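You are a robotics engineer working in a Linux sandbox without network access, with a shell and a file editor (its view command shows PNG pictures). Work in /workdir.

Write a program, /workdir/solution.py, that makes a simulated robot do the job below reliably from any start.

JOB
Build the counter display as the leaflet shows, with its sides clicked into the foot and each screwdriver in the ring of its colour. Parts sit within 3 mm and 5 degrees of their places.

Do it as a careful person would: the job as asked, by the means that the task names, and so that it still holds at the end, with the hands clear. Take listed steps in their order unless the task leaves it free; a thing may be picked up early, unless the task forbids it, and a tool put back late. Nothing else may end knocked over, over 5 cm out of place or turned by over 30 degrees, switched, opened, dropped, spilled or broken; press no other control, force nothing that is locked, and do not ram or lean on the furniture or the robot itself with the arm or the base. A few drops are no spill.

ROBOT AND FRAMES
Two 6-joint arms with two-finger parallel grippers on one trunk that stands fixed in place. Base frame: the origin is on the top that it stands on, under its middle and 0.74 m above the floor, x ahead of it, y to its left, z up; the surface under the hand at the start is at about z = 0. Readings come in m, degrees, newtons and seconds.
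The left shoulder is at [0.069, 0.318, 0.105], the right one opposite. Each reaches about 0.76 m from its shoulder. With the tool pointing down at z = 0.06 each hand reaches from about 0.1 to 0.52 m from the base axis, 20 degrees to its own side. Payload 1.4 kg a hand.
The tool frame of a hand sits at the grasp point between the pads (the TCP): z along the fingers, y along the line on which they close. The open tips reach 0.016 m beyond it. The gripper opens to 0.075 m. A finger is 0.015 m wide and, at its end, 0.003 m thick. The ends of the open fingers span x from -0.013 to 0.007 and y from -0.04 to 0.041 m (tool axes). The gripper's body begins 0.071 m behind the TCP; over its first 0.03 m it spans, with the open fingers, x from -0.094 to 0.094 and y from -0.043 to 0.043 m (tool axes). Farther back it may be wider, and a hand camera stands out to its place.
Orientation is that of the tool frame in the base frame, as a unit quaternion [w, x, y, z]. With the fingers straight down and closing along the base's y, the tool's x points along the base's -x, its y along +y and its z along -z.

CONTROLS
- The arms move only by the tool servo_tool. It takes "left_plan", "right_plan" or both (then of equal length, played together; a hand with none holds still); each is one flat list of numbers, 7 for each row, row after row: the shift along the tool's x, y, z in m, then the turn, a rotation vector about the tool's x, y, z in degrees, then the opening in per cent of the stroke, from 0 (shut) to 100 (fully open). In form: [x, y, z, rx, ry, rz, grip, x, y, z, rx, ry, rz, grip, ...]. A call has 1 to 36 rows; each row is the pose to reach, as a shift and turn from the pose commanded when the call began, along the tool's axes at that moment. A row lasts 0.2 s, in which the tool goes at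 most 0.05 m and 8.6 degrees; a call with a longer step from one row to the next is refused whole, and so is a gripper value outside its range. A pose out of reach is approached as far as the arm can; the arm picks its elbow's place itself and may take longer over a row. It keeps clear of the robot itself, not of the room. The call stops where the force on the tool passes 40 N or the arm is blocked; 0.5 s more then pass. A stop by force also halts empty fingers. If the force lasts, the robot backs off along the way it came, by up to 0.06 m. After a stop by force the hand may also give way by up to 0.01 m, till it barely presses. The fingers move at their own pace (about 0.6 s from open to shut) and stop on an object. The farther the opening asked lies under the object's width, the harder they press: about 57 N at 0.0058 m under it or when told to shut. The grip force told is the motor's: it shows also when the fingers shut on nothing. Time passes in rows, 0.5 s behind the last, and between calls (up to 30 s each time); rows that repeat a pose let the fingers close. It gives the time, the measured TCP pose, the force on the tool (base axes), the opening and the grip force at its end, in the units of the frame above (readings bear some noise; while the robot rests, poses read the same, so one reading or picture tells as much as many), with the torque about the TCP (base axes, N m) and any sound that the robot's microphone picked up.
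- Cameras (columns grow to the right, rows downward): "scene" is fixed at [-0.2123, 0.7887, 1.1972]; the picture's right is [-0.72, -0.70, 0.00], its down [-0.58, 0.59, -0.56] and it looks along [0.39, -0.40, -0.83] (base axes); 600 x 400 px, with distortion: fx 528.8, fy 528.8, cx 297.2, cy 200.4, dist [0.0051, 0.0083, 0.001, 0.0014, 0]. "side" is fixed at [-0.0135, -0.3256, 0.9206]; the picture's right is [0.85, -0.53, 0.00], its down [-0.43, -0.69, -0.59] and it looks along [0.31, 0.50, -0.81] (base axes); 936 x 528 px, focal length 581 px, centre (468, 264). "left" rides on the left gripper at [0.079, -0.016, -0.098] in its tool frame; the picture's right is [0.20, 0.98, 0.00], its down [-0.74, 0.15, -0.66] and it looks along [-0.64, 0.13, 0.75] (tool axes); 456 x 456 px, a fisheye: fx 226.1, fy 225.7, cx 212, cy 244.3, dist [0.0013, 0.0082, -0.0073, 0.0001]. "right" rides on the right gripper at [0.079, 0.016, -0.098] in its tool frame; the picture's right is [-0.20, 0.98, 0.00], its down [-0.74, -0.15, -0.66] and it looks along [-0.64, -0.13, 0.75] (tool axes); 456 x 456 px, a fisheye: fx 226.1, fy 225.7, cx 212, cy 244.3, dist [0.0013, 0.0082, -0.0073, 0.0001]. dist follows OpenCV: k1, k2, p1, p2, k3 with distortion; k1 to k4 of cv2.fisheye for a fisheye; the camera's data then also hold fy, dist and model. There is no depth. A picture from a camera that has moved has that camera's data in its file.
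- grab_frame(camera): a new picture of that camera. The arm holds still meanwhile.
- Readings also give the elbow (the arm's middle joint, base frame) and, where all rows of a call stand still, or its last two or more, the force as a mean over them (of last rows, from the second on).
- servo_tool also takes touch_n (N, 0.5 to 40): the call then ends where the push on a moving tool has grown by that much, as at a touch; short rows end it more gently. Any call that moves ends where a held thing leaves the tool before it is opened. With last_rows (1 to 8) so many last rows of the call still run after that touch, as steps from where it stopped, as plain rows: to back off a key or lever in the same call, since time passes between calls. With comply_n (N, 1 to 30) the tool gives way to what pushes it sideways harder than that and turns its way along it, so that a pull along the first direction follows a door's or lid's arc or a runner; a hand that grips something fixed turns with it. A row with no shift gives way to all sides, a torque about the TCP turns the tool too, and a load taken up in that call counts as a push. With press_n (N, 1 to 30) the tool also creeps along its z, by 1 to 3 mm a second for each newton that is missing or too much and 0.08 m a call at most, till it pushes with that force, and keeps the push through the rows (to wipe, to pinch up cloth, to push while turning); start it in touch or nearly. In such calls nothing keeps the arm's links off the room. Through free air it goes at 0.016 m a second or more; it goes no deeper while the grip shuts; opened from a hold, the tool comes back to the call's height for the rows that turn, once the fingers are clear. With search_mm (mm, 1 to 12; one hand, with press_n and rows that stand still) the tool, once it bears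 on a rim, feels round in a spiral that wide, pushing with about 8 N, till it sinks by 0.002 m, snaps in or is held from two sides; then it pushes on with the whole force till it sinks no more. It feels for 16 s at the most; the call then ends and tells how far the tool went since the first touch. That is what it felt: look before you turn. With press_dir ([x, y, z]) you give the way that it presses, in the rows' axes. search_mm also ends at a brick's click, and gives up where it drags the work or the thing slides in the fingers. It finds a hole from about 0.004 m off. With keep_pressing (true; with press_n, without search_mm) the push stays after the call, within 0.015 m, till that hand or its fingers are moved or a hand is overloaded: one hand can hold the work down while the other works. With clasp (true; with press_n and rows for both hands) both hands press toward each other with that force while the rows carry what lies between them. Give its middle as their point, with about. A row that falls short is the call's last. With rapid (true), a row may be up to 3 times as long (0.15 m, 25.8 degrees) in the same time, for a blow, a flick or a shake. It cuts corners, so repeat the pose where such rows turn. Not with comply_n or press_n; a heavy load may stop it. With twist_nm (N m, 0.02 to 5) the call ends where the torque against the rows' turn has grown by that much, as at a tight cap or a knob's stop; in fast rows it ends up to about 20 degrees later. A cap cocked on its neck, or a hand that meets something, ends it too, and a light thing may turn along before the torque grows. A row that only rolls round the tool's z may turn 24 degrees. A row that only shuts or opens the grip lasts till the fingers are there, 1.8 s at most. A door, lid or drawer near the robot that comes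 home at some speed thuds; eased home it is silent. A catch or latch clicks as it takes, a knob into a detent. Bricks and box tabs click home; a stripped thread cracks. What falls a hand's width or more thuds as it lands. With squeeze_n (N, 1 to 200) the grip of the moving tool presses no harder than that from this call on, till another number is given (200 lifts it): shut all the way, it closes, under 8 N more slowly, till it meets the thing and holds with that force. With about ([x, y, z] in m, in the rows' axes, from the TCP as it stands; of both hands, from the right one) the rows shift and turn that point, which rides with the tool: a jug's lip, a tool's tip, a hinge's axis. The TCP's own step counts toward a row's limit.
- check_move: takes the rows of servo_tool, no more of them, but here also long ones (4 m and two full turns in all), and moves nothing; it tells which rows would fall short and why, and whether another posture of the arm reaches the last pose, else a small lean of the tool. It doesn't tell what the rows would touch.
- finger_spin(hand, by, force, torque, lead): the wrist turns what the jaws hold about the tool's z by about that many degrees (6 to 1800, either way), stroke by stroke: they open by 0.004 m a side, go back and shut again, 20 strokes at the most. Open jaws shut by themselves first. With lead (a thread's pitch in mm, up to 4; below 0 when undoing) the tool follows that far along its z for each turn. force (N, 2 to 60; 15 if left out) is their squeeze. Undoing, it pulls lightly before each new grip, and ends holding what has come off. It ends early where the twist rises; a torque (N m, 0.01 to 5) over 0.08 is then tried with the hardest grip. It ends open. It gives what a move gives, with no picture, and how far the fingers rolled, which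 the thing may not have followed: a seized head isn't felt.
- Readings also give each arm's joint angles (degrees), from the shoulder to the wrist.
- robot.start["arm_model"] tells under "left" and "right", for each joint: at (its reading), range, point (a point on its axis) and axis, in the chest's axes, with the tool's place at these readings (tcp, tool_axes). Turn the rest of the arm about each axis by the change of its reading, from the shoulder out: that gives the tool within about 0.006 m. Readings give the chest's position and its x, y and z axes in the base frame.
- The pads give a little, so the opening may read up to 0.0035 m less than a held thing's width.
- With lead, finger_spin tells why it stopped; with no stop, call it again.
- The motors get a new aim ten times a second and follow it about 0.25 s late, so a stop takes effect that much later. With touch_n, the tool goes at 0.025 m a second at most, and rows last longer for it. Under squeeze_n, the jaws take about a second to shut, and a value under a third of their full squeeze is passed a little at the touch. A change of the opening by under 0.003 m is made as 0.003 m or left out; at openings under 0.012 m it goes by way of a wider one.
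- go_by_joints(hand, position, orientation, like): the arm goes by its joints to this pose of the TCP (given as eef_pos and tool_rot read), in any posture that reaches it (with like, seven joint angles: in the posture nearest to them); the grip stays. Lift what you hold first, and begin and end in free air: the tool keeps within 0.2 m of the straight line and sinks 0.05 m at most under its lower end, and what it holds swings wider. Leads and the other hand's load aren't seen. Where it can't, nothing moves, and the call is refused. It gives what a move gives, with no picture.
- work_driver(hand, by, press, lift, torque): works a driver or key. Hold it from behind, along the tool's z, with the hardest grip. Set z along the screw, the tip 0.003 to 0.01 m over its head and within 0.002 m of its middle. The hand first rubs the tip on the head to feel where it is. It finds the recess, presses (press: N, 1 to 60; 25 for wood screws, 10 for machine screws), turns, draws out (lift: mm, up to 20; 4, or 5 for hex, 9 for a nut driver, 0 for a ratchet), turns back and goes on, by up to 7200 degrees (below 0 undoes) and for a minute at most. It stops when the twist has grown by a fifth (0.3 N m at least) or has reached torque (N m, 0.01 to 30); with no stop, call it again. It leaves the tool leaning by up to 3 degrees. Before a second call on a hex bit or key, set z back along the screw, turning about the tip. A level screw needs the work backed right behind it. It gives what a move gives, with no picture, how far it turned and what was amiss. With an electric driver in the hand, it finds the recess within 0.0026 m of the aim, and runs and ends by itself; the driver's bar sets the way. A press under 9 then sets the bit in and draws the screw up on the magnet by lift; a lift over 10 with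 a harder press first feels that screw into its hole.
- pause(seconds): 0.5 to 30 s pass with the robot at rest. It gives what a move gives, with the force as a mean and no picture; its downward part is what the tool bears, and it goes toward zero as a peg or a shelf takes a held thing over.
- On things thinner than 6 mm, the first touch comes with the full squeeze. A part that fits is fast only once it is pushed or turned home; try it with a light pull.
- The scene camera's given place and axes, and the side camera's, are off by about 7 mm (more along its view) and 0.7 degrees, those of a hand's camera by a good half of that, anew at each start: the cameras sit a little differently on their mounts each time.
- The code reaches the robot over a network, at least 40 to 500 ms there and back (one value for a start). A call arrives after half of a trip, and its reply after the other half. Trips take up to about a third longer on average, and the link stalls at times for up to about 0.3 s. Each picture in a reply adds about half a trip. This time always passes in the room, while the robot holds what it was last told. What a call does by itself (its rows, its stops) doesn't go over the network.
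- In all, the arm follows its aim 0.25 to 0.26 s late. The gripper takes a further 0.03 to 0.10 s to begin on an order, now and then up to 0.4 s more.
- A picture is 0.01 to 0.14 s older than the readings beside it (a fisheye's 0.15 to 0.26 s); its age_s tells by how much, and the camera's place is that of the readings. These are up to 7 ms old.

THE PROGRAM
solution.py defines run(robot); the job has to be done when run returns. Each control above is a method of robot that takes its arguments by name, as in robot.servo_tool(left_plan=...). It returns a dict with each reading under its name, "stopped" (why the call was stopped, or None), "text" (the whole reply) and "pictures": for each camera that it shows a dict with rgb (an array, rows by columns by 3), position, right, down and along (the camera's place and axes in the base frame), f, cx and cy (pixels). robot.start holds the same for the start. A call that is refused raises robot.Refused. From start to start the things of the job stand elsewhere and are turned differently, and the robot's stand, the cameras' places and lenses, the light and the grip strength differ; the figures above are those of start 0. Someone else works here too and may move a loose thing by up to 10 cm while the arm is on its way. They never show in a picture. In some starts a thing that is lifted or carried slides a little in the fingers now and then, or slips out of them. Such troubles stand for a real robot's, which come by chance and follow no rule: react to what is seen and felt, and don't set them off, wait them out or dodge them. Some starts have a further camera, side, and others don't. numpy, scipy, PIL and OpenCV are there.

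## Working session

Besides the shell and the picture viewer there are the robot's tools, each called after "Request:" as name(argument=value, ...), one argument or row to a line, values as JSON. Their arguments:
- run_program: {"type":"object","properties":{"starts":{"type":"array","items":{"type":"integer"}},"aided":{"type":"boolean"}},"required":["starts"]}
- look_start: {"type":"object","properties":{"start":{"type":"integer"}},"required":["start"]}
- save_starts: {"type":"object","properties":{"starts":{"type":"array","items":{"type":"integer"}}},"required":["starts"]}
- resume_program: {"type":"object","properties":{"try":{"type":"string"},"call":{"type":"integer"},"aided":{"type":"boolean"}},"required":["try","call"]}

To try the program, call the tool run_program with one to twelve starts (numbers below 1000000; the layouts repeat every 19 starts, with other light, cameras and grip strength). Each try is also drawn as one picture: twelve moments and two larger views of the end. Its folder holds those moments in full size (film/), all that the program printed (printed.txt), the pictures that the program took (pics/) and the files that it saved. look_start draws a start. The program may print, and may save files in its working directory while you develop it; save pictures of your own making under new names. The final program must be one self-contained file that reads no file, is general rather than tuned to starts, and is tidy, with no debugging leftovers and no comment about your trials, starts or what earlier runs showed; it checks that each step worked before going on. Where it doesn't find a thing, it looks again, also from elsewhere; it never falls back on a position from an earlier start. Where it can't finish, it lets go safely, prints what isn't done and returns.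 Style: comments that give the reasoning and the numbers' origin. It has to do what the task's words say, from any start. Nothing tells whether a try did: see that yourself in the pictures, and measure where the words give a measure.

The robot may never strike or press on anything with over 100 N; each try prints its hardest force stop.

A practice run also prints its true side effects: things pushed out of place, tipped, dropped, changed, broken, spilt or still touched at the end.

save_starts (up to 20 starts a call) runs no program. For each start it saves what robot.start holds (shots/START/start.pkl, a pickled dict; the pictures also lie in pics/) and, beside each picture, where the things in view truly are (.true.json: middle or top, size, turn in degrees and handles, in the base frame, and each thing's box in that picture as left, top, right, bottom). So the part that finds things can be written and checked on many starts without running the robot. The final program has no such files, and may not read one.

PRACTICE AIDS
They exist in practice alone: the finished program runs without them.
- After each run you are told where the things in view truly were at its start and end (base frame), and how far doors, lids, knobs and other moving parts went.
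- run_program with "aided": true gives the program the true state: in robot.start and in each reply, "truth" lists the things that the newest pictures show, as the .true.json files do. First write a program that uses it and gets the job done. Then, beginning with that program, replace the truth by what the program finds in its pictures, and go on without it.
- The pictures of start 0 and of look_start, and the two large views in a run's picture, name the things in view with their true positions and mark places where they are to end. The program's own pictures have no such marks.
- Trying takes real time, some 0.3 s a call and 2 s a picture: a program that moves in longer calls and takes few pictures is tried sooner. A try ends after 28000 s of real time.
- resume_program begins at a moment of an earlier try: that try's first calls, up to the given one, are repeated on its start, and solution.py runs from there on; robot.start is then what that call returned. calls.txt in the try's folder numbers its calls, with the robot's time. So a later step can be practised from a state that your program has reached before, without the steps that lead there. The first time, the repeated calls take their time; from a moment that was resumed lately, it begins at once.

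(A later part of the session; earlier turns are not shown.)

```bash
cd /workdir; cat src/f_grasps.py
```

```text
# ---------------------------------------------------------------------------------------------
# Ways to hold each part, and the choice among them
# ---------------------------------------------------------------------------------------------

TIP_REACH, TIP_FRONT = 0.016, 0.007   # the fingers' ends in the tool's z and x
LENS = (0.079, 0, -0.098)             # the hand's camera in the tool's axes
LET_GO = 0.011                        # so much wider than a thing the fingers open to lay it down
GOOD = 0.35   # a rating (see Space.rate) that leaves room for the errors of a real grip
BUILD_X, BUILD_HEADING = 0.33, -4   # the foot's x and heading at which the arms reach all of the display best


class Holds:
    """Tool poses in a thing's axes, each with a cost. `width` is the thing's between the pads,
    `opening` the fingers' on the way in, `lift` how far up it is free, `back` how far the hand
    draws back till the fingers are clear of it."""

    def __init__(self, poses, costs, width, opening, lift, back):
        self.poses, self.costs = poses, costs
        self.width, self.opening, self.lift, self.back = width, opening, lift, back


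def tilted(degrees):
    """Fingers down, then tilted toward +x; the camera is on the side of -x."""
    return turn(1, -degrees) @ DOWN


def tip_depth(tilt):
    """How far the fingers' ends lie under the TCP."""
    return TIP_REACH * np.cos(np.radians(tilt)) + TIP_FRONT * np.abs(np.sin(np.radians(tilt)))


def foot_holds():
    """By the 15 mm wall between a slot and the end. 11 mm deep, the finger in the slot is 6 mm thick."""
    end, way, tilt = grid([-1, 1], [0, 180], [-30, -15, 0, 15, 30])
    poses = shift(0, end * 0.1225, 0.015 + tip_depth(tilt)) @ turn(2, way) @ tilted(tilt)
    return Holds(poses, np.abs(tilt) / 100, 0.015, 0.021, 0.0, 0.03)


def side_holds():
    """By the upper step, right over the tab, so that the push for the click goes straight."""
    x, z, tilt = grid([-0.005, 0.003, 0.012, 0.02], [0.08, 0.088, 0.096], np.arange(10, 56, 5))
    costs = np.abs(tilt - 30) / 60 + np.abs(x) * 10 + (z > 0.09) * 0.15
    return Holds(shift(x, 0, z) @ tilted(tilt), costs, 0.009, 0.032, 0.03, 0.04)


def rail_holds(lower, narrow):
    """Across its width, with the tips just over the table. The lower rail ends 10 mm before the upper
    one, where a finger is 12 to 18 mm thick: it is taken less deep, with the fingers' thick backs raised.
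    The narrow holds get into a gap of 10 mm, or take an end that sticks out."""
    y, way, tilt = grid(np.arange(-5 - 2 * narrow, 6 + 2 * narrow) * 0.015, [-90, 90],
                        [-5, 5, 15, 25] if lower else np.arange(-30, 41, 10))
    # Gripped a little toward the camera's far end, both slots are in the picture.
    costs = np.abs(y + 0.015 * np.sign(way)) * 8 + np.abs(tilt) / (40 if lower else 100)
    poses = shift(0, y, (0.006 if lower or narrow else 0.003) + tip_depth(tilt)) @ turn(2, way) @ tilted(tilt)
    return Holds(poses, costs, 0.04, 0.045 if narrow else 0.058, 0.025, 0.025)


def sign_holds():
    """By its upper edge or its ends. Off the middle, its weight twists it in the pads."""
    y, z, way, tilt = grid(np.arange(-0.11, 0.111, 0.02), [0.058, 0.078, 0.098], [-90, 90], np.arange(-30, 101, 10))
    # The fingers reach at most 45 mm in over an edge, and don't lie along one.
    along = np.sign(way) * np.sin(np.radians(tilt))
    depth = np.minimum((0.11 - z) / np.maximum(np.cos(np.radians(tilt)), 1e-3), (0.13 + y * np.sign(along)) / (np.abs(along) + 1e-3))
    keep = (depth < 0.045) & ((z < 0.09) | (np.abs(tilt) < 75))
    return Holds((shift(0, y, z) @ turn(2, way) @ tilted(tilt))[keep], np.abs(y[keep]) * 3, 0.005, 0.032, 0.042, 0.06)


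def astride(shape, places, opening):
    """Tool poses astride a lying driver at these places along it, with the tips 2 mm over the table.
    Beside something tall the hand also leans sideways. Gives each one's place, tilt and lean, too."""
    along, way, tilt, lean = grid(places, [0, 180], [-46, -33, -20, -10, 0, 10, 20, 27, 33, 46], [0, -13, 13, -26, 26])
    height = 0.002 + tip_depth(tilt) * np.cos(np.radians(lean)) + (opening / 2 + 0.002) * np.abs(np.sin(np.radians(lean)))
    lying = (shift(-along, 0, 0.0125) @ turn(0, lean) @ turn(1, -tilt)
             @ up((height - 0.0125) / np.cos(np.radians(tilt))) @ turn(2, way) @ DOWN)
    return inverse(shape.stances[0][0]) @ lying, along, tilt, lean


def driver_holds(shape):
    """By the handle's thick part, across the corners that stand out as it lies. The steepest tilts
    are for the very end of an arm's reach."""
    poses, along, tilt, lean = astride(shape, [0.031] if shape.butt < 0.08 else [0.055, 0.071], 0.044)
    # The fingers should point toward the tip, so that the hand slopes down when the driver is
    # upright, and the handle should not hide the shaft from the hand's camera.
    eyes = carry(poses, LENS)
    covered = np.clip(0.0125 * eyes[:, 2] / (eyes[:, 0] - 0.0125) / shape.shaft, 0, 1)
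    costs = (np.abs(tilt - 23) / 100 + np.abs(along - 0.55 * shape.butt) * 5 + np.abs(lean) / 25 + 0.5 * covered ** 2
             + (np.abs(tilt) > 40) + (np.abs(lean) > 20))
    return Holds(poses, costs, 0.027, 0.044, 0.03, 0.035)


def shaft_holds(shape):
    """For a driver whose handle lies against something: beside the thin shaft there is room for the
    fingers. They stay 2 mm off the handle, and behind the blade."""
    poses, along, tilt, lean = astride(shape, -np.arange(0.014, shape.shaft - 0.012, 0.012)[:4], 0.016)
    spheres = arm_spheres(0.016)[-1]
    clear = (box_distance(carry(poses, spheres[:, :3]) - shape.boxes[0, 0], shape.boxes[0, 1]) - spheres[:, 3]).min(1) > 0.002
    return Holds(poses[clear], (np.abs(tilt) / 100 + np.abs(lean) / 50 - 5 * along)[clear], 0.0055, 0.016, 0.03, 0.035)


def holds_for(thing, narrow=False):
    if thing.name in DRIVERS:
        return shaft_holds(thing.shape) if narrow else driver_holds(thing.shape)
    if thing.name in RINGS:
        return rail_holds(thing.name == "two-hole rail", narrow)
    return sign_holds() if thing.name == "sign" else side_holds()


def up(height):
    return shift(z=height)


def worth(*ratings):
    """Ratings of the stages of one plan as one number: mostly the worst counts."""
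    least = np.minimum.reduce(np.broadcast_arrays(*ratings))
    return np.where(least > 0, least + sum(ratings) / (2 * len(ratings)), -np.inf)


def footprint(thing, levels):
    """Points round a thing that lies on each of these level poses, just clear of what it lies on."""
    outline = np.unique(carry(thing.shape.stances[0][0], thing.shape.skin(0.02))[:, :2].round(4), axis=0)
    return carry(levels, np.c_[outline, np.full(len(outline), 0.013)])


def floor_room(world, points, ignore):
    """The room round each set of points in a stack, the arms left aside."""
    return Space(world, world.arms["left"], 0, ignore=ignore, others=False).distance(points, np.zeros(points.shape[1]))


def free_spots(world, thing):
    """Level poses on the table where the thing could lie, the nearest first."""
    rng, count = world.rng, 1500
    level = thing.place() @ inverse(thing.shape.stances[0][0])
    here = [*level[:2, 3], heading(level[:3, 0])]
    low, high = [0.095, world.breadth[0], -np.inf], [0.48, world.breadth[1], np.inf]
    rows = np.vstack([np.clip(here + rng.normal(size=(count, 3)) * [0.05, 0.05, 20], low, high),
                      rng.uniform([*low[:2], here[2] - 180], [*high[:2], here[2] + 180], (count, 3))])
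    rows = rows[np.argsort(np.linalg.norm((rows - here) * [1, 1, 0.002], axis=1))]
    levels = shift(rows[:, 0], rows[:, 1]) @ turn(2, rows[:, 2])
    return levels[floor_room(world, footprint(thing, levels), [thing]) > 0.012]


def turning_way(world):
    """A way for the foot to slide till it faces the robot: to a pivot, round it, and on to where the
    arms can build. Gives its poses, and for each loose part in that way the poses where it could lie."""
    foot, rng, count = world.things["foot"], world.rng, 3000
    loose = [thing for thing in world.known() if thing.name in (*RINGS, *DRIVERS)]
    here = np.tile([*foot.place()[:2, 3], heading(foot.place()[:3, 0])], (count, 1))
    pivot = here + rng.normal(size=(count, 3)) * [0.04, 0.04, 0]
    end = np.minimum(pivot, 0.38) * [0, 1, 0] + [BUILD_X, 0, BUILD_HEADING] + rng.normal(size=(count, 3)) * [0.012, 0.02, 2]
    corners = [here, pivot, np.c_[pivot[:, :2], end[:, 2]], end]
    rows = np.concatenate([np.linspace(a, b, steps + 1, axis=1)[:, 1:] for a, b, steps in
                           zip(corners, corners[1:], (3, int(abs(here[0, 2]) / 10) + 1, 3))], 1)
    ways = shift(rows[..., 0], rows[..., 1]) @ turn(2, rows[..., 2])
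    points = footprint(foot, ways).reshape(count, -1, 3)
    room = floor_room(world, points, [foot, *loose])
    gaps = np.array([thing.distance(points).min(1) for thing in loose])
    blocking = gaps < 0.004
    length = sum(np.linalg.norm((b - a)[:, :2], axis=1) for a, b in zip(corners, corners[1:]))
    # A part that has to be laid aside counts as much as 25 mm of room.
    scores = (np.minimum(room, np.where(blocking, FAR, gaps).min(0)) + room - 0.025 * blocking.sum(0)
              - 0.05 * length - 0.2 * np.abs(end[:, 0] - BUILD_X) - (room < 0.004))
    spots = {thing: free_spots(world, thing) for thing in loose}
    for _ in range(40):
        best, asides = scores.argmax(), {}
        if room[best] < 0.004:
            break
        way = np.concatenate([[foot.place()], ways[best]])
        for thing, blocks in zip(loose, blocking):
            if blocks[best]:
                swept = carry(way[0] @ inverse(way), footprint(thing, spots[thing]).reshape(-1, 3))
                clear = foot.distance(swept).min(0).reshape(len(spots[thing]), -1).min(1, initial=FAR) > 0.015
                asides[thing] = spots[thing][clear][:30] @ thing.shape.stances[0][0]
                scores[blocks] -= 0.003 * (not clear.any())
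        if all(map(len, asides.values())):
            return way, asides
        scores[best] = -1
    raise Trouble("there is no room to turn the foot")


class Planner:
    """Rates the ways to bring one thing to one of its goals (true poses), coming down from `rise`
    over it. Where no hold serves from end to end, a panel changes hands, and a rail or a driver is
    laid down on the way and taken anew."""

    def __init__(self, world, thing, goals, rise, ignore=(), narrow=False):
        self.world, self.thing, self.holds = world, thing, holds_for(thing, narrow)
        self.goals, self.rise, self.ignore = goals, rise, [thing, *ignore]
        self.arms = list(world.arms.values())
        self.fits = self.clear_of_itself()
        # By arm and hold: how it would do at the best of the goals.
        self.wanted = np.array([np.minimum(self.places(arm, self.holds.poses).max(1), self.fits) for arm in self.arms])

    def space(self, arm, width, **options):
        return Space(self.world, arm, width, others=False, **{"ignore": [self.thing], **options})

    def places(self, arm, holds):
        """Ratings by hold and goal."""
        tools = (self.goals @ holds[:, None]).reshape(-1, 4, 4)
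        space = self.space(arm, self.holds.width + 0.008, ignore=self.ignore)
        return space.rate(up(self.rise) @ tools, tools, up(self.rise / 2) @ tools,
                          tools @ shift(z=-self.holds.back)).reshape(len(holds), -1)

    def picks(self, arm, places, holds, opening=None):
        """Ratings for taking the thing up or laying it down, by hold and place."""
        tools = (places @ holds[:, None]).reshape(-1, 4, 4)
        return self.space(arm, opening or self.holds.opening).rate(
            tools, tools @ shift(z=-self.holds.back), up(self.holds.lift) @ tools, need=0.001).reshape(len(holds), -1)

    def clear_of_itself(self):
        """Ratings of the room between the hand's body and the thing, by hold."""
        spheres = self.space(self.arms[0], self.holds.opening).spheres[-1]
        spheres, boxes = spheres[spheres[:, 2] < -0.07], self.thing.shape.boxes
        points = carry(self.holds.poses, spheres[:, :3])[:, :, None] - boxes[:, 0]
        return np.minimum(((box_distance(points, boxes[:, 1]).min(2) - spheres[:, 3]).min(1) - 0.002) / 0.008, 1)

    def pick(self):
        """The arm and hold to take the thing with. Holds like those tried before come last."""
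        holds, costs = self.holds, np.tile(self.holds.costs, (len(self.arms), 1))
        for arm, hold in self.thing.tried:
            far, turned = gap(hold, holds.poses)
            costs[self.arms.index(arm)] += 0.08 + 0.25 * np.exp(-(far / 0.03) ** 2 - (turned / 15) ** 2)
        picks = np.array([np.minimum(self.picks(arm, self.thing.place(), holds.poses)[:, 0], self.fits) for arm in self.arms])
        scores = worth(picks, self.wanted) - costs
        if self.thing.tried or np.minimum(picks, self.wanted).flat[scores.argmax()] < GOOD:
            onward = self.relayed() if self.thing.name in IN_REST else self.set_aside(picks)
            scores = np.maximum(scores, worth(picks, onward) - costs - 0.6)
        if not np.isfinite(scores.max()):
            raise Trouble(f"no hand can take the {self.thing.name} where it is")
        arm, hold = np.unravel_index(scores.argmax(), scores.shape)
        return self.arms[arm], holds.poses[hold]

    def set_aside(self, picks):
        """Ratings by arm and hold for laying the thing on a better spot."""
        spots, ratings = self.spots()
        onward = np.zeros(picks.shape)
        for k, arm in enumerate(self.arms):
            best = np.argsort(self.holds.costs - worth(picks[k]))[:20]
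            onward[k, best] = np.minimum(self.picks(arm, spots, self.holds.poses[best]), ratings).max(1, initial=0)
        return onward

    def spots(self):
        """Free places on the table and on the rest, each rated by how well the thing could go on from there."""
        world, thing, holds, rng = self.world, self.thing, self.holds, self.world.rng
        on_rest = (world.things["rest"].place() @ shift(rng.uniform(-0.06, 0.06, 60), rng.uniform(-0.03, 0.06, 60), REST_TOP * MM)
                   @ turn(2, rng.choice([0, 180], 60) + rng.uniform(-20, 20, 60)))
        on_table = free_spots(world, thing)
        spots = np.concatenate([on_table[::len(on_table) // 250 + 1],
                                on_rest[floor_room(world, footprint(thing, on_rest), [thing]) > 0.012]]) @ thing.shape.stances[0][0]
        ratings = np.zeros(len(spots))
        for arm, wanted in zip(self.arms, self.wanted):
            best = np.argsort(holds.costs - worth(wanted))[:12]
            picks = np.minimum(self.picks(arm, spots, holds.poses[best]), wanted[best, None])
            ratings = np.maximum(ratings, (picks / (1 + 0.7 * holds.costs[best, None])).max(0))
        order = np.argsort(-ratings)[:100]
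        return spots[order], ratings[order]

    def spot(self):
        """Where the hand that holds the thing should lay it down."""
        (spots, ratings), arm = self.spots(), self.thing.parent
        # If the thing has slid deeper between the fingers, it drops the last millimetres.
        scores = worth(self.picks(arm, up(0.005) @ spots, inverse(self.thing.pose)[None], arm.width + LET_GO)[0],
                       np.maximum(ratings, 0.01))
        if not len(spots) or not np.isfinite(scores.max()):
            raise Trouble(f"no place to lay the {self.thing.name} down")
        return spots[scores.argmax()]

    def relayed(self):
        """Ratings by arm and hold for bringing the thing to a goal through one or two changes of hand."""
        holds = self.holds
        apart = np.minimum(hands_apart(holds.poses, holds.poses), self.fits) * (1 - 0.5 * holds.costs)
        once = np.minimum(apart, self.wanted[::-1, None]).max(2)
        return np.maximum(once, 0.6 * np.minimum(apart, once[::-1, None]).max(2))

    def meeting(self, giver, taker):
        """The posture in which one hand should hold the thing out, and the other's hold."""
        world, holds, k = self.world, self.holds, self.arms.index(taker)
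        given = inverse(self.thing.pose)
        onward = np.maximum(self.wanted[k], 0.6 * self.relayed()[k])
        scores = worth(onward, self.fits, hands_apart(given[None], holds.poses)[0]) - holds.costs
        centre = np.array([0.32, 0, 0.28])
        postures = postures_toward(giver, centre, 40000)
        poses = giver.tool(postures) @ self.thing.pose
        middles = carry(poses, self.thing.shape.boxes[:, 0].mean(0))
        keep = np.flatnonzero((np.abs(middles - centre) < [0.12, 0.18, 0.12]).all(1))[:1500]
        stages = [poses[keep] @ given @ shift(z=-back) for back in (0, holds.back)]
        keep = keep[self.space(giver, holds.opening, load=(self.thing, self.thing.pose)).rate(*stages, need=0.02) > 0.8]
        for hold in holds.poses[np.argsort(-scores)[:min(30, np.isfinite(scores).sum())]]:
            stages = [poses[keep] @ hold @ shift(z=-back) for back in (0, holds.back + 0.02)]
            rated = self.space(taker, holds.opening).rate(*stages, need=0.02)
            for j in np.argsort(-rated)[:min(6, (rated > 0.8).sum())]:
                space = Space(world, taker, holds.opening, other_joints=postures[keep[j]], ignore=[self.thing])
                if space.rate(*(stage[[j]] for stage in stages), need=0.008)[0] > 0.5:
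                    return postures[keep[j]], hold
        raise Trouble(f"no way to hand the {self.thing.name} over")


def hands_apart(first, second):
    """Ratings of the room between two hands on one panel, for each pair of holds."""
    x, z, radii = np.array([(-2, 4, 15), (-15, -22, 24), (-30, -48, 36), (-72, -72, 28), (-15, -80, 26),
                            (-44, -120, 33), (-44, -166, 38), (30, -126, 15), (79, -105, 30)]).T * MM
    centres = np.c_[x, 0 * x, z]
    points = carry(second, centres).astype(np.float32)
    gaps = [(np.linalg.norm(points[:, :, None] - own, axis=-1) - radii - radii[:, None]).min((1, 2))
            for own in carry(first, centres).astype(np.float32)]
    # The wrists can't turn far enough for hands that point right at each other.
    facing = np.degrees(np.arccos(np.clip(first[:, :3, 2] @ second[:, :3, 2].T, -1, 1)))
    return np.minimum(np.minimum((np.array(gaps) - 0.015) / 0.025, (135 - facing) / 25), 1)


def postures_toward(arm, point, count):
    """Random postures, clear of the joints' limits, that reach roughly toward a point."""
    joints = arm.world.rng.uniform([-55, -40, 30, -40, -60, -100], [55, 70, 140, 80, 60, 100], (count, 6))
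    joints[:, 0] += heading(point - arm.base[:3, 3])
    return joints[arm.room(joints) > 6]


def plan_view(world, arm, points, facing, others=(None,)):
    """A posture from which the hand's camera shows the points from near by, as nearly against the
    direction `facing` as it can, and clear of these postures of the other arm. Gives a score, too."""
    spaces = [Space(world, arm, arm.width, other_joints=joints, berth=0.01) for joints in others]
    room = join(*(other.boxes() for other in world.arms.values() if other is not arm), world.boxes())
    joints, views = postures_toward(arm, points.mean(0), 20000), [(0, arm.read_joints)]
    for scatter in (8, 4, 0):
        eyes = arm.tool(joints) @ arm.camera.pose
        local = carry(inverse(eyes), points)
        distance = np.linalg.norm(local, axis=-1)
        square = np.clip(unit(eyes[:, :3, 3] - points.mean(0)) @ facing, 0, 0.9)
        scores = square ** 2 / np.maximum(distance.mean(1), 0.2) * ((local[..., 2] / distance).min(1) > 0.68)
        best = np.argsort(-scores * (arm.room(joints) > 6))[:800]
        for space in spaces:
            best = best[space.clearance(joints[best]) > FAR - MM]
        views += [(scores[k] * (1 - hidden(eyes[k, :3, 3], points, join(room, arm.boxes(joints[k]))).mean()) ** 4, joints[k])
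                  for k in best[:120]]
        views.sort(key=lambda view: -view[0])
        joints = np.repeat([view[1] for view in views[:10]], 200, 0)
        joints = joints + scatter * world.rng.normal(size=joints.shape)
    return views[0]
```

```bash
cd /workdir; cat src/g_handling.py
```

```text
# ---------------------------------------------------------------------------------------------
# Taking and placing parts
# ---------------------------------------------------------------------------------------------

SLIDE = spread((4.5, 0.6, 4.5), (1.2, 4.5, 1.2))   # in the tool's axes: a held thing slides along the pads
EMPTY = 0.002   # shut fingers read less than this; on the thinnest part they read 0.004 m


class Handler(Worker):
    def park(self, arm):
        if np.abs(arm.read_joints - PARK[arm.name]).max() > 5:
            self.travel(arm, PARK[arm.name])

    def other(self, arm):
        return next(each for each in self.arms.values() if each is not arm)

    def go(self, arm, tool):
        self.travel(arm, self.posture(arm, tool))

    def watch(self, arm, *wanted):
        """Looks, and follows what has been moved on the table: the wanted things, or what they stand
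        on, and whatever else is not where it was."""
        picture, sights = self.look(arm.name)
        roots = [thing.root() for thing in wanted]
        roots += [thing.root() for thing, sight in sights.items()
                  if sight.share > 0.4 and borne_out(sights.values(), thing.root()) < 0.55]
        moved = [root for root in dict.fromkeys(roots) if root.shape and root.name != "leaflet"
                 and self.world.find_near(picture, root, sights.values())]
        return self.look(arm.name, picture) if moved else (picture, sights)

    def viewpoints(self, *targets):
        """Brings the empty hands, the best view first, to where they see one of the targets (points
        and the direction that they face). Yields the arm and the target's number each time."""
        views = [(*plan_view(self.world, arm, *target), arm, k)
                 for arm in self.arms.values() if not self.held(arm) for k, target in enumerate(targets)]
        for score, joints, arm, k in sorted(views, key=lambda view: -view[0]):
            if score > 0:
                self.park(self.other(arm))
                self.travel(arm, joints)
                yield arm, k

    def examine(self, arms, thing, sigma, about=np.eye(4)):
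        """Looks with each of these hands at a thing that may be off by `sigma` about a frame in its
        axes. Gives the sights of each picture."""
        def looks(pictures):
            for arm, picture in zip(arms, pictures):
                if thing.parent in self.arms.values() and not (thing.shape.flat and thing.parent is arm):
                    thing.loosen(sigma / 3, about)
                yield self.look(arm.name, picture) if picture else self.watch(arm)

        views = list(looks([None] * len(arms)))
        own = [sights[thing] for _, sights in views if thing in sights and not sights[thing].edge_on]
        if own and self.world.refit(own, sigma, about):
            views = list(looks([picture for picture, _ in views]))
        return [sights.values() for _, sights in views]

    def inspect(self, arm, *helpers):
        """Looks at a held thing, which may have slid in the pads, and at what lies round it. The
        hand's own camera sees the pads edge-on, so a helping hand's has the last word."""
        thing = self.held(arm)
        if arm.width < EMPTY:
            raise Trouble(f"the {thing.name} is not in the hand")
        return self.examine([arm, *helpers], thing, SLIDE, inverse(thing.pose))

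    def search(self, thing):
        """Looks for a missing thing with the fixed cameras and from above, first from the postures
        nearest to where it was."""
        last, mark = thing.lost[:3, 3], 0
        views = [(self.arms[hand], np.array(joints, float)) for sweeps in SWEEPS for hand in HANDS for joints in sweeps[hand]]

        def off_centre(view):
            eye = view[0].tool(view[1]) @ view[0].camera.pose
            local = carry(inverse(eye), last)
            return np.linalg.norm(local) * (2 - unit(local)[2]) ** 3

        for name in self.world.cameras:
            if name not in HANDS and thing.name not in DRIVERS:
                mark = self.world.find(self.look(name)[0], thing, *TABLE, mark)
        for arm, joints in sorted(views, key=off_centre):
            if not self.held(arm) and self.space(arm, others=False).clearance(joints[None])[0] > TRAVEL_GAP:
                self.park(self.other(arm))
                self.travel(arm, joints)
                found = self.world.find(self.watch(arm)[0], thing, *TABLE, mark)
                if found > SURE or found == mark > 0:
                    return
                mark = found
        if thing.lost is not None:
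            raise Trouble(f"the {thing.name} is nowhere to be seen")

    def reach(self, arm, thing, hold, holds):
        """Brings the open fingers round a thing, with a look at each stage. Gives up, with False,
        if the thing turns out to lie elsewhere."""
        planned = thing.place()

        def tool(back):
            return thing.place() @ hold @ shift(z=-back)

        self.grip(arm, holds.opening)
        far = holds.back + 0.05
        self.go(arm, tool(far if self.space(arm).rate(tool(far)[None], need=0.01)[0] > 0 else holds.back))
        thing.loosen(spread(1, 0.5))
        if thing.parent is self.other(arm):
            self.inspect(thing.parent, arm)
        for back, last in ((holds.back, False), (0, False), (0, True)):
            if borne_out(self.watch(arm, thing)[1].values(), thing) < 0.25:
                if thing.parent is not self.other(arm):
                    thing.root().lose()
                raise Trouble(f"the {thing.name} is not where it was")
            moved, turned = gap(planned, thing.place())
            if moved > 0.015 or turned > 10:
                if last:
                    self.move(arm, arm.place() @ shift(z=-holds.back), 0.01)
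                return False
            self.move(arm, tool(back), 0.0012 if last else min((holds.opening - holds.width) / 5, 0.003), pace=0.008)
        return True

    def clamp(self, arm, thing, hold, holds):
        """Shuts the fingers. They centre the thing and turn it flat to their pads."""
        slip = to_step(inverse(arm.place()) @ thing.place() @ hold) * [1, 0, 1, 0, 1, 0]
        self.grip(arm, 0)
        if arm.width < EMPTY or abs(arm.width - holds.width) > 0.004:   # the pads give up to 3.5 mm
            self.grip(arm, holds.opening)
            raise Trouble(f"the fingers missed the {thing.name}")
        thing.reset(arm, from_step(slip) @ inverse(hold), np.zeros(6))
        thing.loosen(spread((0.5, 0.4, 0.5), (0.7, 0.5, 0.7)), inverse(thing.pose))

    def take(self, thing, planner):
        """Picks a thing up. Where the open fingers have no room, a narrow hold fetches it out to a free spot."""
        try:
            arm, hold = planner.pick()
        except Trouble:
            if thing.name in IN_REST or planner.wanted.max() <= 0:
                raise
            planner = Planner(self.world, thing, planner.spots()[0][:30], planner.holds.lift, narrow=True)
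            arm, hold = planner.pick()
        self.park(self.other(arm))
        thing.tried.append((arm, hold))
        if not self.reach(arm, thing, hold, planner.holds):
            thing.tried.pop()
            return
        support = thing.parent
        self.clamp(arm, thing, hold, planner.holds)
        start = arm.place()
        try:
            self.move(arm, up(planner.holds.lift) @ start, 0.006, pace=0.006)
        except HeldUp:   # it is wedged or hooked, and to pull on would drag along what it stands in
            self.bear(arm, start)
            thing.attach(support)
            self.grip(arm, planner.holds.opening)
            self.move(arm, start @ shift(z=-planner.holds.back), 0.005, pace=0.008)
            raise
        self.inspect(arm)

    def hand_over(self, thing, planner):
        giver, taker = thing.parent, self.other(thing.parent)
        joints, hold = planner.meeting(giver, taker)
        self.park(taker)
        self.travel(giver, joints)
        self.inspect(giver)
        if self.reach(taker, thing, hold, planner.holds):
            self.clamp(taker, thing, hold, planner.holds)
            self.grip(giver, planner.holds.opening)
            self.move(giver, giver.place() @ shift(z=-planner.holds.back - 0.02), 0.01)
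            self.inspect(taker)
            self.park(giver)

    def lay_down(self, thing, spot, holds):
        """Puts a held thing on the table or on the rest."""
        arm = thing.parent

        def tool(height):
            return up(height) @ spot @ inverse(thing.pose)

        self.go(arm, tool(holds.lift))
        self.inspect(arm)
        self.move(arm, tool(0.006), pace=0.006)
        self.bear(arm, tool(-0.001), pace=0.002)
        self.grip(arm, arm.width + LET_GO)
        stance, sigma = thing.shape.stances[0]
        thing.loosen(spread(1.5, 3))
        thing.settle(up(spot[2, 3] - stance[2, 3]) @ stance, sigma)
        self.move(arm, arm.place() @ shift(z=-holds.back), 0.005, pace=0.008)
        self.watch(arm, thing)

    def obtain(self, thing, goals, rise, ignore=()):
        """Gets a thing into a hand that can bring it to one of its goals, which a function gives, as
        they may move. Tells which."""
        for _ in range(8):
            for root in (self.things["foot"], thing.root()):
                if root.lost is not None:
                    self.search(root)
            planner = Planner(self.world, thing, goals(), rise, ignore)
            if thing.parent not in self.arms.values():
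                self.take(thing, planner)
                continue
            ratings = planner.places(thing.parent, inverse(thing.pose)[None])[0]
            if ratings.max() > 0.05:
                return ratings.argmax()
            if thing.name in IN_REST:
                self.hand_over(thing, planner)
            else:
                self.lay_down(thing, planner.spot(), planner.holds)
        raise Trouble(f"found no hold that brings the {thing.name} to its place")

    def recover(self):
        """After a trouble: notes what has left the hands, and draws them away from what they may touch."""
        for arm in self.arms.values():
            self.play(arm, [arm.aim] * 3)   # fingers that have just lost a thing take 0.6 s to shut
            thing = self.held(arm)
            if thing and arm.width < EMPTY:
                thing.lose(fallen=True)
            if not self.held(arm) and self.grips[arm.name] == 0:
                self.grip(arm, arm.width + 0.012)
            rise, back = grid([0, 0.025, 0.05], [0] if self.held(arm) else [0, 0.04])
            ways = up(rise) @ arm.place() @ shift(z=-back)
            joints, room = arm.solve(ways)
            gaps = np.minimum(self.space(arm).clearance(joints), 0.015) - 0.01 * (rise + back)
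            best = np.argmax(np.where(room > 0, gaps, -1))
            if best:
                self.move(arm, ways[best], 0.012, pace=0.006)
```

```bash
cd /workdir; cat src/h_job.py
```

```text
# ---------------------------------------------------------------------------------------------
# The job
# ---------------------------------------------------------------------------------------------

WEIGHT = 1.2   # N, about each part's; so much is handed to its seat before the fingers open


class Seat:
    """Where a part goes. `goals` are its equally good final poses in the base part's axes, `points`
    those of its points that enter the openings, `entry` the height over the goal at which they meet
    the rims, `play` the clearance there in x and y (m), and `loose` how far off it may come to rest
    once it is in. It is let go `drop` over the goal, leaning by `lean`; the hand may brush `ignore`."""

    def __init__(self, part, base, goals, points, entry, play, loose, drop=0.0, lean=0, ignore=()):
        self.part, self.base, self.goals = part, base, np.reshape(goals, (-1, 4, 4))
        self.points, self.entry, self.play, self.loose = np.array(points, float), entry, np.array(play), loose
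        self.drop, self.lean, self.ignore, self.goal = drop, turn(1, lean), ignore, self.goals[0]
        self.rise = entry + 0.015 - drop   # from so far over its release the part comes straight down
        self.arm = self.hand = None        # the arm that brings it, and the hand's pose that was planned
        self.misses, self.done = 0, False

    def releases(self):
        return self.base.place() @ up(self.drop) @ self.goals @ self.lean

    def offsets(self):
        """How far the entering points are off their final places, in the base part's axes."""
        return carry(inverse(self.base.place()) @ self.part.place(), self.points) - carry(self.goal, self.points)

    def astray(self):
        """Whether the part is too far off: the job allows 3 mm, and a picture may be wrong by 1 mm."""
        return np.abs(self.offsets()).max() > 0.002

    def needs_fetching(self):
        """Not so if the part was let go there, or slipped out right over its place: then a look comes first."""
        part = self.part
        if part.pose is None:
            return self.arm is None or gap(part.lost, self.base.place() @ self.goal)[0] > self.entry + 0.03
        return part.parent is not self.base or (part.name == "sign" and part.lost is None and self.astray())

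    def tool(self, height, spot=(0, 0)):
        """The hand's pose that holds the part this high over its goal."""
        return self.base.place() @ shift(*spot, height) @ self.goal @ self.lean @ inverse(self.part.pose)


ENDS = [(0, -SIDE_Y * MM, 0), (0, SIDE_Y * MM, 0)]


def side_seat(side, base, goal):
    return Seat(side, base, goal, [(0, 0, -TAB_DEPTH * MM)], TAB_DEPTH * MM, (0.0025, 0.0005), spread(1, 1))


def rest_seat(panel, rest):
    """A panel's own slot in the rest."""
    if panel.name != "sign":
        return side_seat(panel, rest, IN_REST[panel.name])
    goal = IN_REST["sign"]
    return Seat(panel, rest, goal @ turn(2, np.array([0, 180])), ENDS, REST_TOP * MM - goal[2, 3], (0.003, 0.001), spread(2, 2))


def seats(things):
    """The leaflet's steps 2 to 7, in its order."""
    foot = things["foot"]
    out = [side_seat(things[name], foot, shift(0, y * MM, FOOT_TOP * MM))
           for name, y in (("first side", SIDE_Y), ("second side", -SIDE_Y))]
    # For the rear finger to clear the upper rail, the lower one leans forward. At 8 degrees its
    # slots take up to 9 mm of the tenons; it is let go at 6 and slides down the rest by itself.
    out += [Seat(things[name], foot, shift(x * MM, 0, (FOOT_TOP + z) * MM), ENDS, TENON_HEIGHT * MM,
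                 (0.0015, 0.0005), spread((0.4, 0.4, 4), (1.5, 1, 0.1)), *way)
            for (name, (x, z)), way in zip(STEPS.items(), [(), (0.01, -8, [things["three-hole rail"]])])]
    out.append(Seat(things["sign"], foot, shift(FORK_X * MM, 0, (FOOT_TOP + FORK_BOTTOM) * MM) @ turn(2, np.array([0, 180])),
                    ENDS, (POST_TOP - FORK_BOTTOM) * MM, (0.0015, 0.01), spread((0.3, 4, 0.3), (0.1, 1, 0.1))))
    for name, colour in DRIVERS.items():
        rail, shaft = next(rail for rail in RINGS if colour in RINGS[rail]), things[name].shape.shaft
        goals = shift(0, RINGS[rail][colour] * MM, RAIL_TOP * MM) @ turn(2, np.arange(0, 360, 10))
        out.append(Seat(things[name], things[rail], goals, [(0, 0, -shaft)], shaft, (0.002, 0.002), spread(1, (2, 2, 8))))
    return out


class Builder(Handler):
    def __init__(self, robot):
        super().__init__(robot)
        self.seats = seats(self.things)
        self.friction = 4.0   # N, a first guess for sliding the foot

    def face_front(self):
        """Finds the foot's front: pale lettering runs 60 mm either way from the middle of that face."""
        foot = self.things["foot"]
        y, z = grid(np.arange(-115, 116, 5.0), [10, 13, 16])
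        face, middle, ends = np.c_[np.full(len(y), -66.0), y, z] * MM, np.abs(y) < 55, np.abs(y) > 75
        flips = (0, 180)
        for arm, k in self.viewpoints(*((carry(pose, face[::8]), -pose[:3, 0]) for pose in foot.place() @ turn(2, flips))):
            picture = self.watch(arm, foot)[0]
            eye, points = arm.camera.place(), carry(foot.place() @ turn(2, flips[k]), face)
            pixels = picture.pixels(carry(inverse(eye), points))
            seen = picture.within(pixels) & ~hidden(eye[:3, 3], points, join(self.world.boxes(), self.world.arm_boxes()))
            green = sample(picture.rgb, pixels[None])[0, :, 1]   # purple has little of it
            if min((seen & middle).sum(), (seen & ends).sum()) > 12:
                paler = green[seen & middle].mean() / np.median(green[seen & ends])
                foot.turn_over(turn(2, flips[k] + 180 * (paler < 1.3)))
                return
        raise Trouble("the foot's front can't be seen")

    def slide(self, way):
        """Pinches the foot and slides it along a way, as far as one hold serves and the foot follows."""
        foot, holds, arms = self.things["foot"], foot_holds(), list(self.arms.values())
        tools = (way @ holds.poses[:, None]).reshape(-1, 4, 4)
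        ratings = np.array([Space(self.world, arm, holds.opening, ignore=[foot], others=False).rate(
            tools, tools @ shift(z=-holds.back)).reshape(-1, len(way)) for arm in arms])
        counts = np.logical_and.accumulate(ratings > GOOD, -1).sum(-1)
        k, j = np.unravel_index((counts - 20 * holds.costs + ratings.mean(-1) - 99 * (counts < 3)).argmax(), counts.shape)
        arm, hold = arms[k], holds.poses[j]
        if counts[k, j] < 3:
            raise Trouble("no hand can slide the foot")
        self.park(self.other(arm))
        if not self.reach(arm, foot, hold, holds):
            return
        self.grip(arm, 0)
        for poses in np.array_split(way[1:counts[k, j]], counts[k, j] // 3):
            if abs(arm.width - holds.width) > 0.005:
                break
            foot.attach(arm)
            try:
                for pose in poses:
                    self.drag(arm, pose, hold)
                self.bear(arm, arm.place())
            finally:
                arm.loosen(2 * SLOP)   # what is left of the pull bends the arm
                foot.loosen(spread(2, 3), hold)
                foot.settle(*foot.shape.stances[0])
            self.examine([arm], foot, spread((4, 4, 0), (0, 0, 5)), hold)
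            moved, turned = gap(foot.place(), poses[-1])
            if moved > 0.025 or turned > 15:
                break
        self.grip(arm, holds.opening)
        self.move(arm, arm.place() @ shift(z=-holds.back - 0.03), 0.005, pace=0.008)
        self.watch(arm, foot)

    def drag(self, arm, pose, hold):
        """One step of a slide. Friction would bend the arm by 30 mm, so it is added to the aim: it
        acts against the step as if at 75 mm, the mean radius of the foot's underside. How strong it
        is, is learnt from how far the foot falls short."""
        def way_left():
            level = arm.place() @ inverse(hold)
            x, y = carry(inverse(pose), level[:3, 3])[:2]
            return -np.array([x, y, 0.075 * np.radians(heading((inverse(pose) @ level)[:3, 0]))])

        for _ in range(3):
            x, y, spin = direction = unit(way_left())
            self.exert(arm, pose @ hold, self.friction * np.array([x, y, 0, 0, 0, 0.075 * spin]) @ adjoint(inverse(pose)), 0.006)
            self.friction = np.clip(self.friction + 120 * way_left() @ direction, 1, 14)
            if np.linalg.norm(way_left()) < 0.006:
                break

    def outlook(self, remaining):
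        """How well the arms reach the hardest of these seats, as the foot now lies."""
        before, ratings = self.world.save(), []
        for seat in remaining:
            ratings.append(Planner(self.world, seat.part, seat.releases(), seat.rise, seat.ignore).wanted.max())
            seat.part.reset(seat.base, seat.goal, seat.loose)
        self.world.restore(before)
        return min(ratings)

    def set_foot(self):
        """Step 1. The arms can only build with the front roughly toward them and at a fair
        distance, so a foot that lies otherwise is slid there."""
        foot = self.things["foot"]
        for _ in range(10):
            if foot.lost is not None:
                self.search(foot)
            if abs(heading(foot.place()[:3, 0])) < 25 and self.outlook(self.seats) > 0.3:
                return
            self.put_down()
            way, asides = turning_way(self.world)
            if asides:
                thing, spots = asides.popitem()
                holds = holds_for(thing)
                self.lay_down(thing, spots[self.obtain(thing, lambda: spots, holds.lift)], holds)
            else:
                self.slide(way)
        raise Trouble("the foot would not slide to where the arms can build")

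    def post(self, seat):
        """Sends the free hand to where its camera shows the held part and its openings, across the pads."""
        arm, helper = seat.arm, self.other(seat.arm)
        rims = carry(seat.base.place() @ up(seat.entry + MM) @ seat.goal, seat.points)
        points = np.vstack([carry(seat.part.place(), seat.part.shape.skin(0.1)), *np.linspace(rims, rims + [0, 0, 0.03], 8)])
        across = arm.place()[:3, 1]
        facing = unit(across * np.sign(across @ (helper.base[:3, 3] - rims[0])) + [0, 0, 0.5])
        later = [arm.solve(seat.tool(seat.drop) @ shift(z=-back))[0] for back in (0, 0.06)]
        score, joints = plan_view(self.world, helper, points, facing, [None, *later])
        if score > 0:
            self.travel(helper, joints)

    def sight_in(self, seat):
        """Measures the held part against its base with both hands' cameras."""
        arm, root, planned = seat.arm, seat.base.root(), seat.base.place()
        root.loosen(spread((0.5, 0.5, 0), (0, 0, 0.2)))
        views = self.inspect(arm, self.other(arm))
        if max(borne_out(sights, root) for sights in views) < 0.5:
            root.lose()
            raise Trouble(f"the {root.name} is not where it was")
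        if max(borne_out(sights, seat.part) for sights in views) < 0.4:
            raise Trouble(f"the {seat.part.name} can't be made out in the hand")
        moved, turned = gap(planned, seat.base.place())
        if moved > 0.012 or turned > 5:
            raise Trouble(f"the {root.name} has been moved")
        # A driver may hang at any turn, so if it has rolled in the pads, the hand needn't follow.
        seat.goal = seat.goals[gap(seat.goals @ inverse(seat.part.pose), seat.hand)[1].argmin()]

    def engage(self, seat, depth=0.007):
        """Gets the part into its openings. The arm rests less exactly than their play, so it pecks:
        each miss rules out the place where it came down. Gives the place that let it in."""
        arm, above = seat.arm, seat.entry + 0.005
        spots = np.stack(grid(*[np.linspace(-0.004, 0.004, 33)] * 2), -1)
        odds = 1 / (1 + (spots ** 2).sum(1) / 0.0012 ** 2) ** 2
        hits = 1 / (1 + (((spots[:, None] - spots) / (seat.play + 0.0003)) ** 4).sum(-1))
        for _ in range(14):
            spot = spots[(hits @ odds).argmax()]
            self.move(arm, seat.tool(above, spot), 0.002, pace=0.006)
            self.sight_in(seat)
            self.move(arm, seat.tool(above, spot), 0.001)
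            where = seat.offsets().mean(0)[:2]
            for force in (0,) if seat.drop else (0, 4):   # just inside, friction may hold it
                self.bear(arm, seat.tool(seat.entry - depth, spot), force, pace=0.002)
                if seat.offsets()[:, 2].mean() > seat.entry - 0.2 * depth:
                    break
                arm.loosen(SLOP)   # a rim may bend the arm, which the readings don't tell
                self.sight_in(seat)
                if seat.offsets()[:, 2].max() < seat.entry - 0.4 * depth:
                    return seat.offsets().mean(0)[:2] * (seat.play < 0.005)
            odds *= 1 - 0.7 * hits[np.linalg.norm(spots - where, axis=1).argmin()]
            self.bear(arm, seat.tool(above, spot))
        raise Trouble(f"the {seat.part.name} does not go in")

    def sink(self, seat, spot):
        """Lowers a part that is in its openings, in stages, so that a jam is felt before it builds up force."""
        arm = seat.arm
        for height in [*np.arange(seat.entry - 0.018, 0.008, -0.028), seat.drop]:
            self.bear(arm, seat.tool(height, spot), WEIGHT * (height == 0), pace=0.005)
            if seat.offsets()[:, 2].min() > height + 0.008:
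                self.bear(arm, seat.tool(seat.entry + 0.008, spot))
                raise Trouble(f"the {seat.part.name} jams")

    def click(self, seat, spot):
        """Pushes a side home, harder and harder till its catch is heard. So hard a push may be stopped
        as blocked. That is passed over: to draw back after the click would lift the foot."""
        def push(force):
            with contextlib.suppress(Trouble):
                self.bear(seat.arm, seat.tool(0, spot), force)

        for newtons in range(5, 35, 5):
            push(newtons)
            if "snap" in self.sounds or "click" in self.sounds:
                push(0)
                return
        self.bear(seat.arm, seat.tool(seat.entry + 0.008, spot))
        raise Trouble(f"the {seat.part.name} did not click")

    def centre(self, seat, spot):
        """The sign has no stop along its forks, so it is set down anew till it is seen in the middle."""
        arm = seat.arm
        for _ in range(6):
            self.sight_in(seat)
            if abs(seat.offsets()[:, 1].mean()) < 0.0008:
                return
            self.move(arm, seat.tool(0.008, spot), 0.001, pace=0.005)
            self.bear(arm, seat.tool(0, spot), WEIGHT)

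    def release(self, seat):
        """Lets the part go and draws the fingers off it. They open most for the sign: a stretched arm
        strays 6 mm on the way back, and a finger that brushed the sign would drag it along its forks."""
        part, arm, rear = seat.part, seat.arm, seat.part.place() @ shift(0.02, 0, 0.006)
        part.reset(seat.base, seat.goal, seat.loose)
        self.grip(arm, arm.width + (0.005 if seat.drop else 0.03 if part.name == "sign" else 0.014))
        if seat.drop:   # more lean, about the rear finger's tip, frees it from between the rails
            self.bear(arm, rear @ shift(0.001) @ turn(1, -5) @ inverse(rear) @ arm.place())
        self.move(arm, arm.place() @ shift(z=-holds_for(part).back), 0.005, pace=0.008)

    def press(self, seat, force):
        """A rail that tips as it is let go wedges on its tenons. The shut fingers, turned as they
        held it, push on its highest part: the edge, beyond the 20 mm tenons, levers it free."""
        slope = (inverse(seat.base.place() @ seat.goal) @ seat.part.place())[2, :2]
        x, y = np.clip(slope * [1, 4], [-0.015, -0.06], [0.015, 0.06])
        tips = shift(*-seat.hand[:3, 3]) @ seat.hand @ shift(z=-TIP_REACH)

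        def tool(height):
            return seat.base.place() @ seat.goal @ shift(x, y, height + RAIL_TOP * MM) @ seat.lean @ tips

        self.move(seat.arm, tool(0.035))
        self.grip(seat.arm, 0)
        self.move(seat.arm, tool(0.02), 0.001, pace=0.006)
        self.bear(seat.arm, tool(0), force)
        self.bear(seat.arm, tool(0.035))
        self.grip(seat.arm, 0.04)

    def confirm(self, seat):
        """Looks at a part that has been let go, with both hands unless its own sees it edge-on. If
        they don't see it, they look from elsewhere."""
        part, front = seat.part, unit(seat.base.place()[:3, :3] @ [-1, 0, 1])
        part.reset(seat.base, seat.goal, seat.loose)
        elsewhere = ([arm] for arm, _ in self.viewpoints((carry(part.place(), part.shape.skin(0.1)), front)))
        for arms in itertools.chain([[seat.arm] * (not part.shape.flat) + [self.other(seat.arm)]], elsewhere):
            if max(borne_out(sights, part) for sights in self.examine(arms, part, spread((3, 3, 7), 3))) > 0.45:
                return
        seat.done = False
        part.lose()
        self.search(part)   # if it is nowhere else, the next attempt looks at its place again
        raise Trouble(f"the {part.name} is not in its place")

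    def hover(self, seat):
        """Brings the part over its place. A long move ends up to 20 mm off, and the part may have slid
        in the pads on the way, so it ends well up, and farther in front if that gives more room."""
        arm, (front, height) = seat.arm, grid([0, 0.02], [0.018, 0.03, 0.043])
        tools = seat.tool(seat.entry + height, (-front, 0))
        joints, room = arm.solve(tools)
        gaps = np.minimum(self.space(arm).clearance(joints), 0.015) + 0.1 * (height - front)
        self.go(arm, tools[np.where(room > 3, gaps, -1).argmax()])

    def insert(self, seat):
        """Fetches the part and lowers it into its openings. Gives the place that let it in."""
        seat.goal = seat.goals[self.obtain(seat.part, seat.releases, seat.rise, seat.ignore)]
        seat.arm, seat.hand = seat.part.parent, seat.goal @ inverse(seat.part.pose)
        seat.misses += 1
        if seat.misses > 1:   # it may sit in the pads otherwise than the hand's own camera made out
            self.post(seat)
            self.inspect(seat.arm, self.other(seat.arm))
        self.park(self.other(seat.arm))
        self.hover(seat)
        self.post(seat)
        self.sight_in(seat)
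        self.sounds = ""
        spot = self.engage(seat)
        self.sink(seat, spot)
        seat.misses = 0
        return spot

    def install(self, seat):
        part = seat.part
        if seat.misses > 1 and part.name not in IN_REST:   # another hold may show it better
            seat.misses = 0
            self.put_down()
        if seat.needs_fetching():
            spot = self.insert(seat)
            if part.name == "sign":
                self.centre(seat, spot)
            elif part.name in IN_REST:
                self.click(seat, spot)
            self.release(seat)
        self.confirm(seat)
        for force in (6, 10, 14):
            if part.name in RINGS and seat.offsets()[:, 2].max() > 0.002:
                self.press(seat, force)
                self.confirm(seat)
        # A clicked side or a hanging driver can't be partly in place.
        if part.name in (*RINGS, "sign") and seat.astray():
            raise Trouble(f"the {part.name} sits {np.abs(seat.offsets()).max() / MM:.1f} mm off its place")
        if part.name not in DRIVERS:   # its fit holds it more exactly than a picture tells
            along = seat.offsets()[:, 1].mean() * (part.name == "sign")
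            part.reset(seat.base, shift(y=along) @ seat.goal, spread(0.2, 0.1))
        seat.done = True

    def put_down(self):
        """Empties the hands: a panel goes back into the rest, anything else onto a free spot."""
        for thing in filter(None, map(self.held, self.arms.values())):
            if thing.name in IN_REST:
                seat = rest_seat(thing, self.things["rest"])
                self.insert(seat)
                self.release(seat)
            else:
                self.lay_down(thing, Planner(self.world, thing, thing.place()[None], 0).spot(), holds_for(thing))

    def review(self):
        """Looks over the finished display, as a later step may have knocked a driver out."""
        foot = self.things["foot"]
        points = np.vstack([carry(part.place(), part.shape.skin(0.1)) for part in self.world.members(foot)])
        drivers = [seat for seat in self.seats if seat.part.name in DRIVERS]
        unseen = drivers
        for arm, _ in self.viewpoints((points[::4], unit(foot.place()[:3, :3] @ [-1, 0, 1]))):
            sights = self.watch(arm, foot)[1].values()
            unseen = [seat for seat in unseen if borne_out(sights, seat.part) < 0.45]
            if not unseen:
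                break
        for seat in unseen:
            self.install(seat)

    def insist(self, step, *arguments):
        """Does a step, and begins it anew from wherever things are if something goes wrong. Gives
        whether it was done."""
        for attempt in range(8):
            try:
                if attempt:
                    self.recover()
                step(*arguments)
                return True
            except (Trouble, ValueError) as trouble:   # a ValueError is a fit without a solution
                print(f"{step.__name__}: {trouble}")
        return False

    def withdraw(self):
        """Takes the hands away. What no place could be found for is lowered till it touches."""
        for arm in self.arms.values():
            thing = self.held(arm)
            if thing:
                with contextlib.suppress(Trouble):
                    self.play(arm, between(arm.aim, up(0.02 - arm.aim[2, 3]) @ arm.aim, np.linspace(0, 1, 26)), touch_n=4)
                self.grip(arm, STROKE)
                thing.attach(None)
                self.recover()
            self.park(arm)

    def build(self):
        steps = [(self.survey,), (self.face_front,), (self.set_foot,), *((self.install, seat) for seat in self.seats), (self.review,)]
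        finished = all(self.insist(*step) for step in steps)
        self.insist(self.put_down)
        self.insist(self.withdraw)
        if finished:
            print("The display is built.")
        else:
            print("Not done:", ", ".join(seat.part.name for seat in self.seats if not seat.done) or "the last look over it")


def run(robot):
    Builder(robot).build()
```

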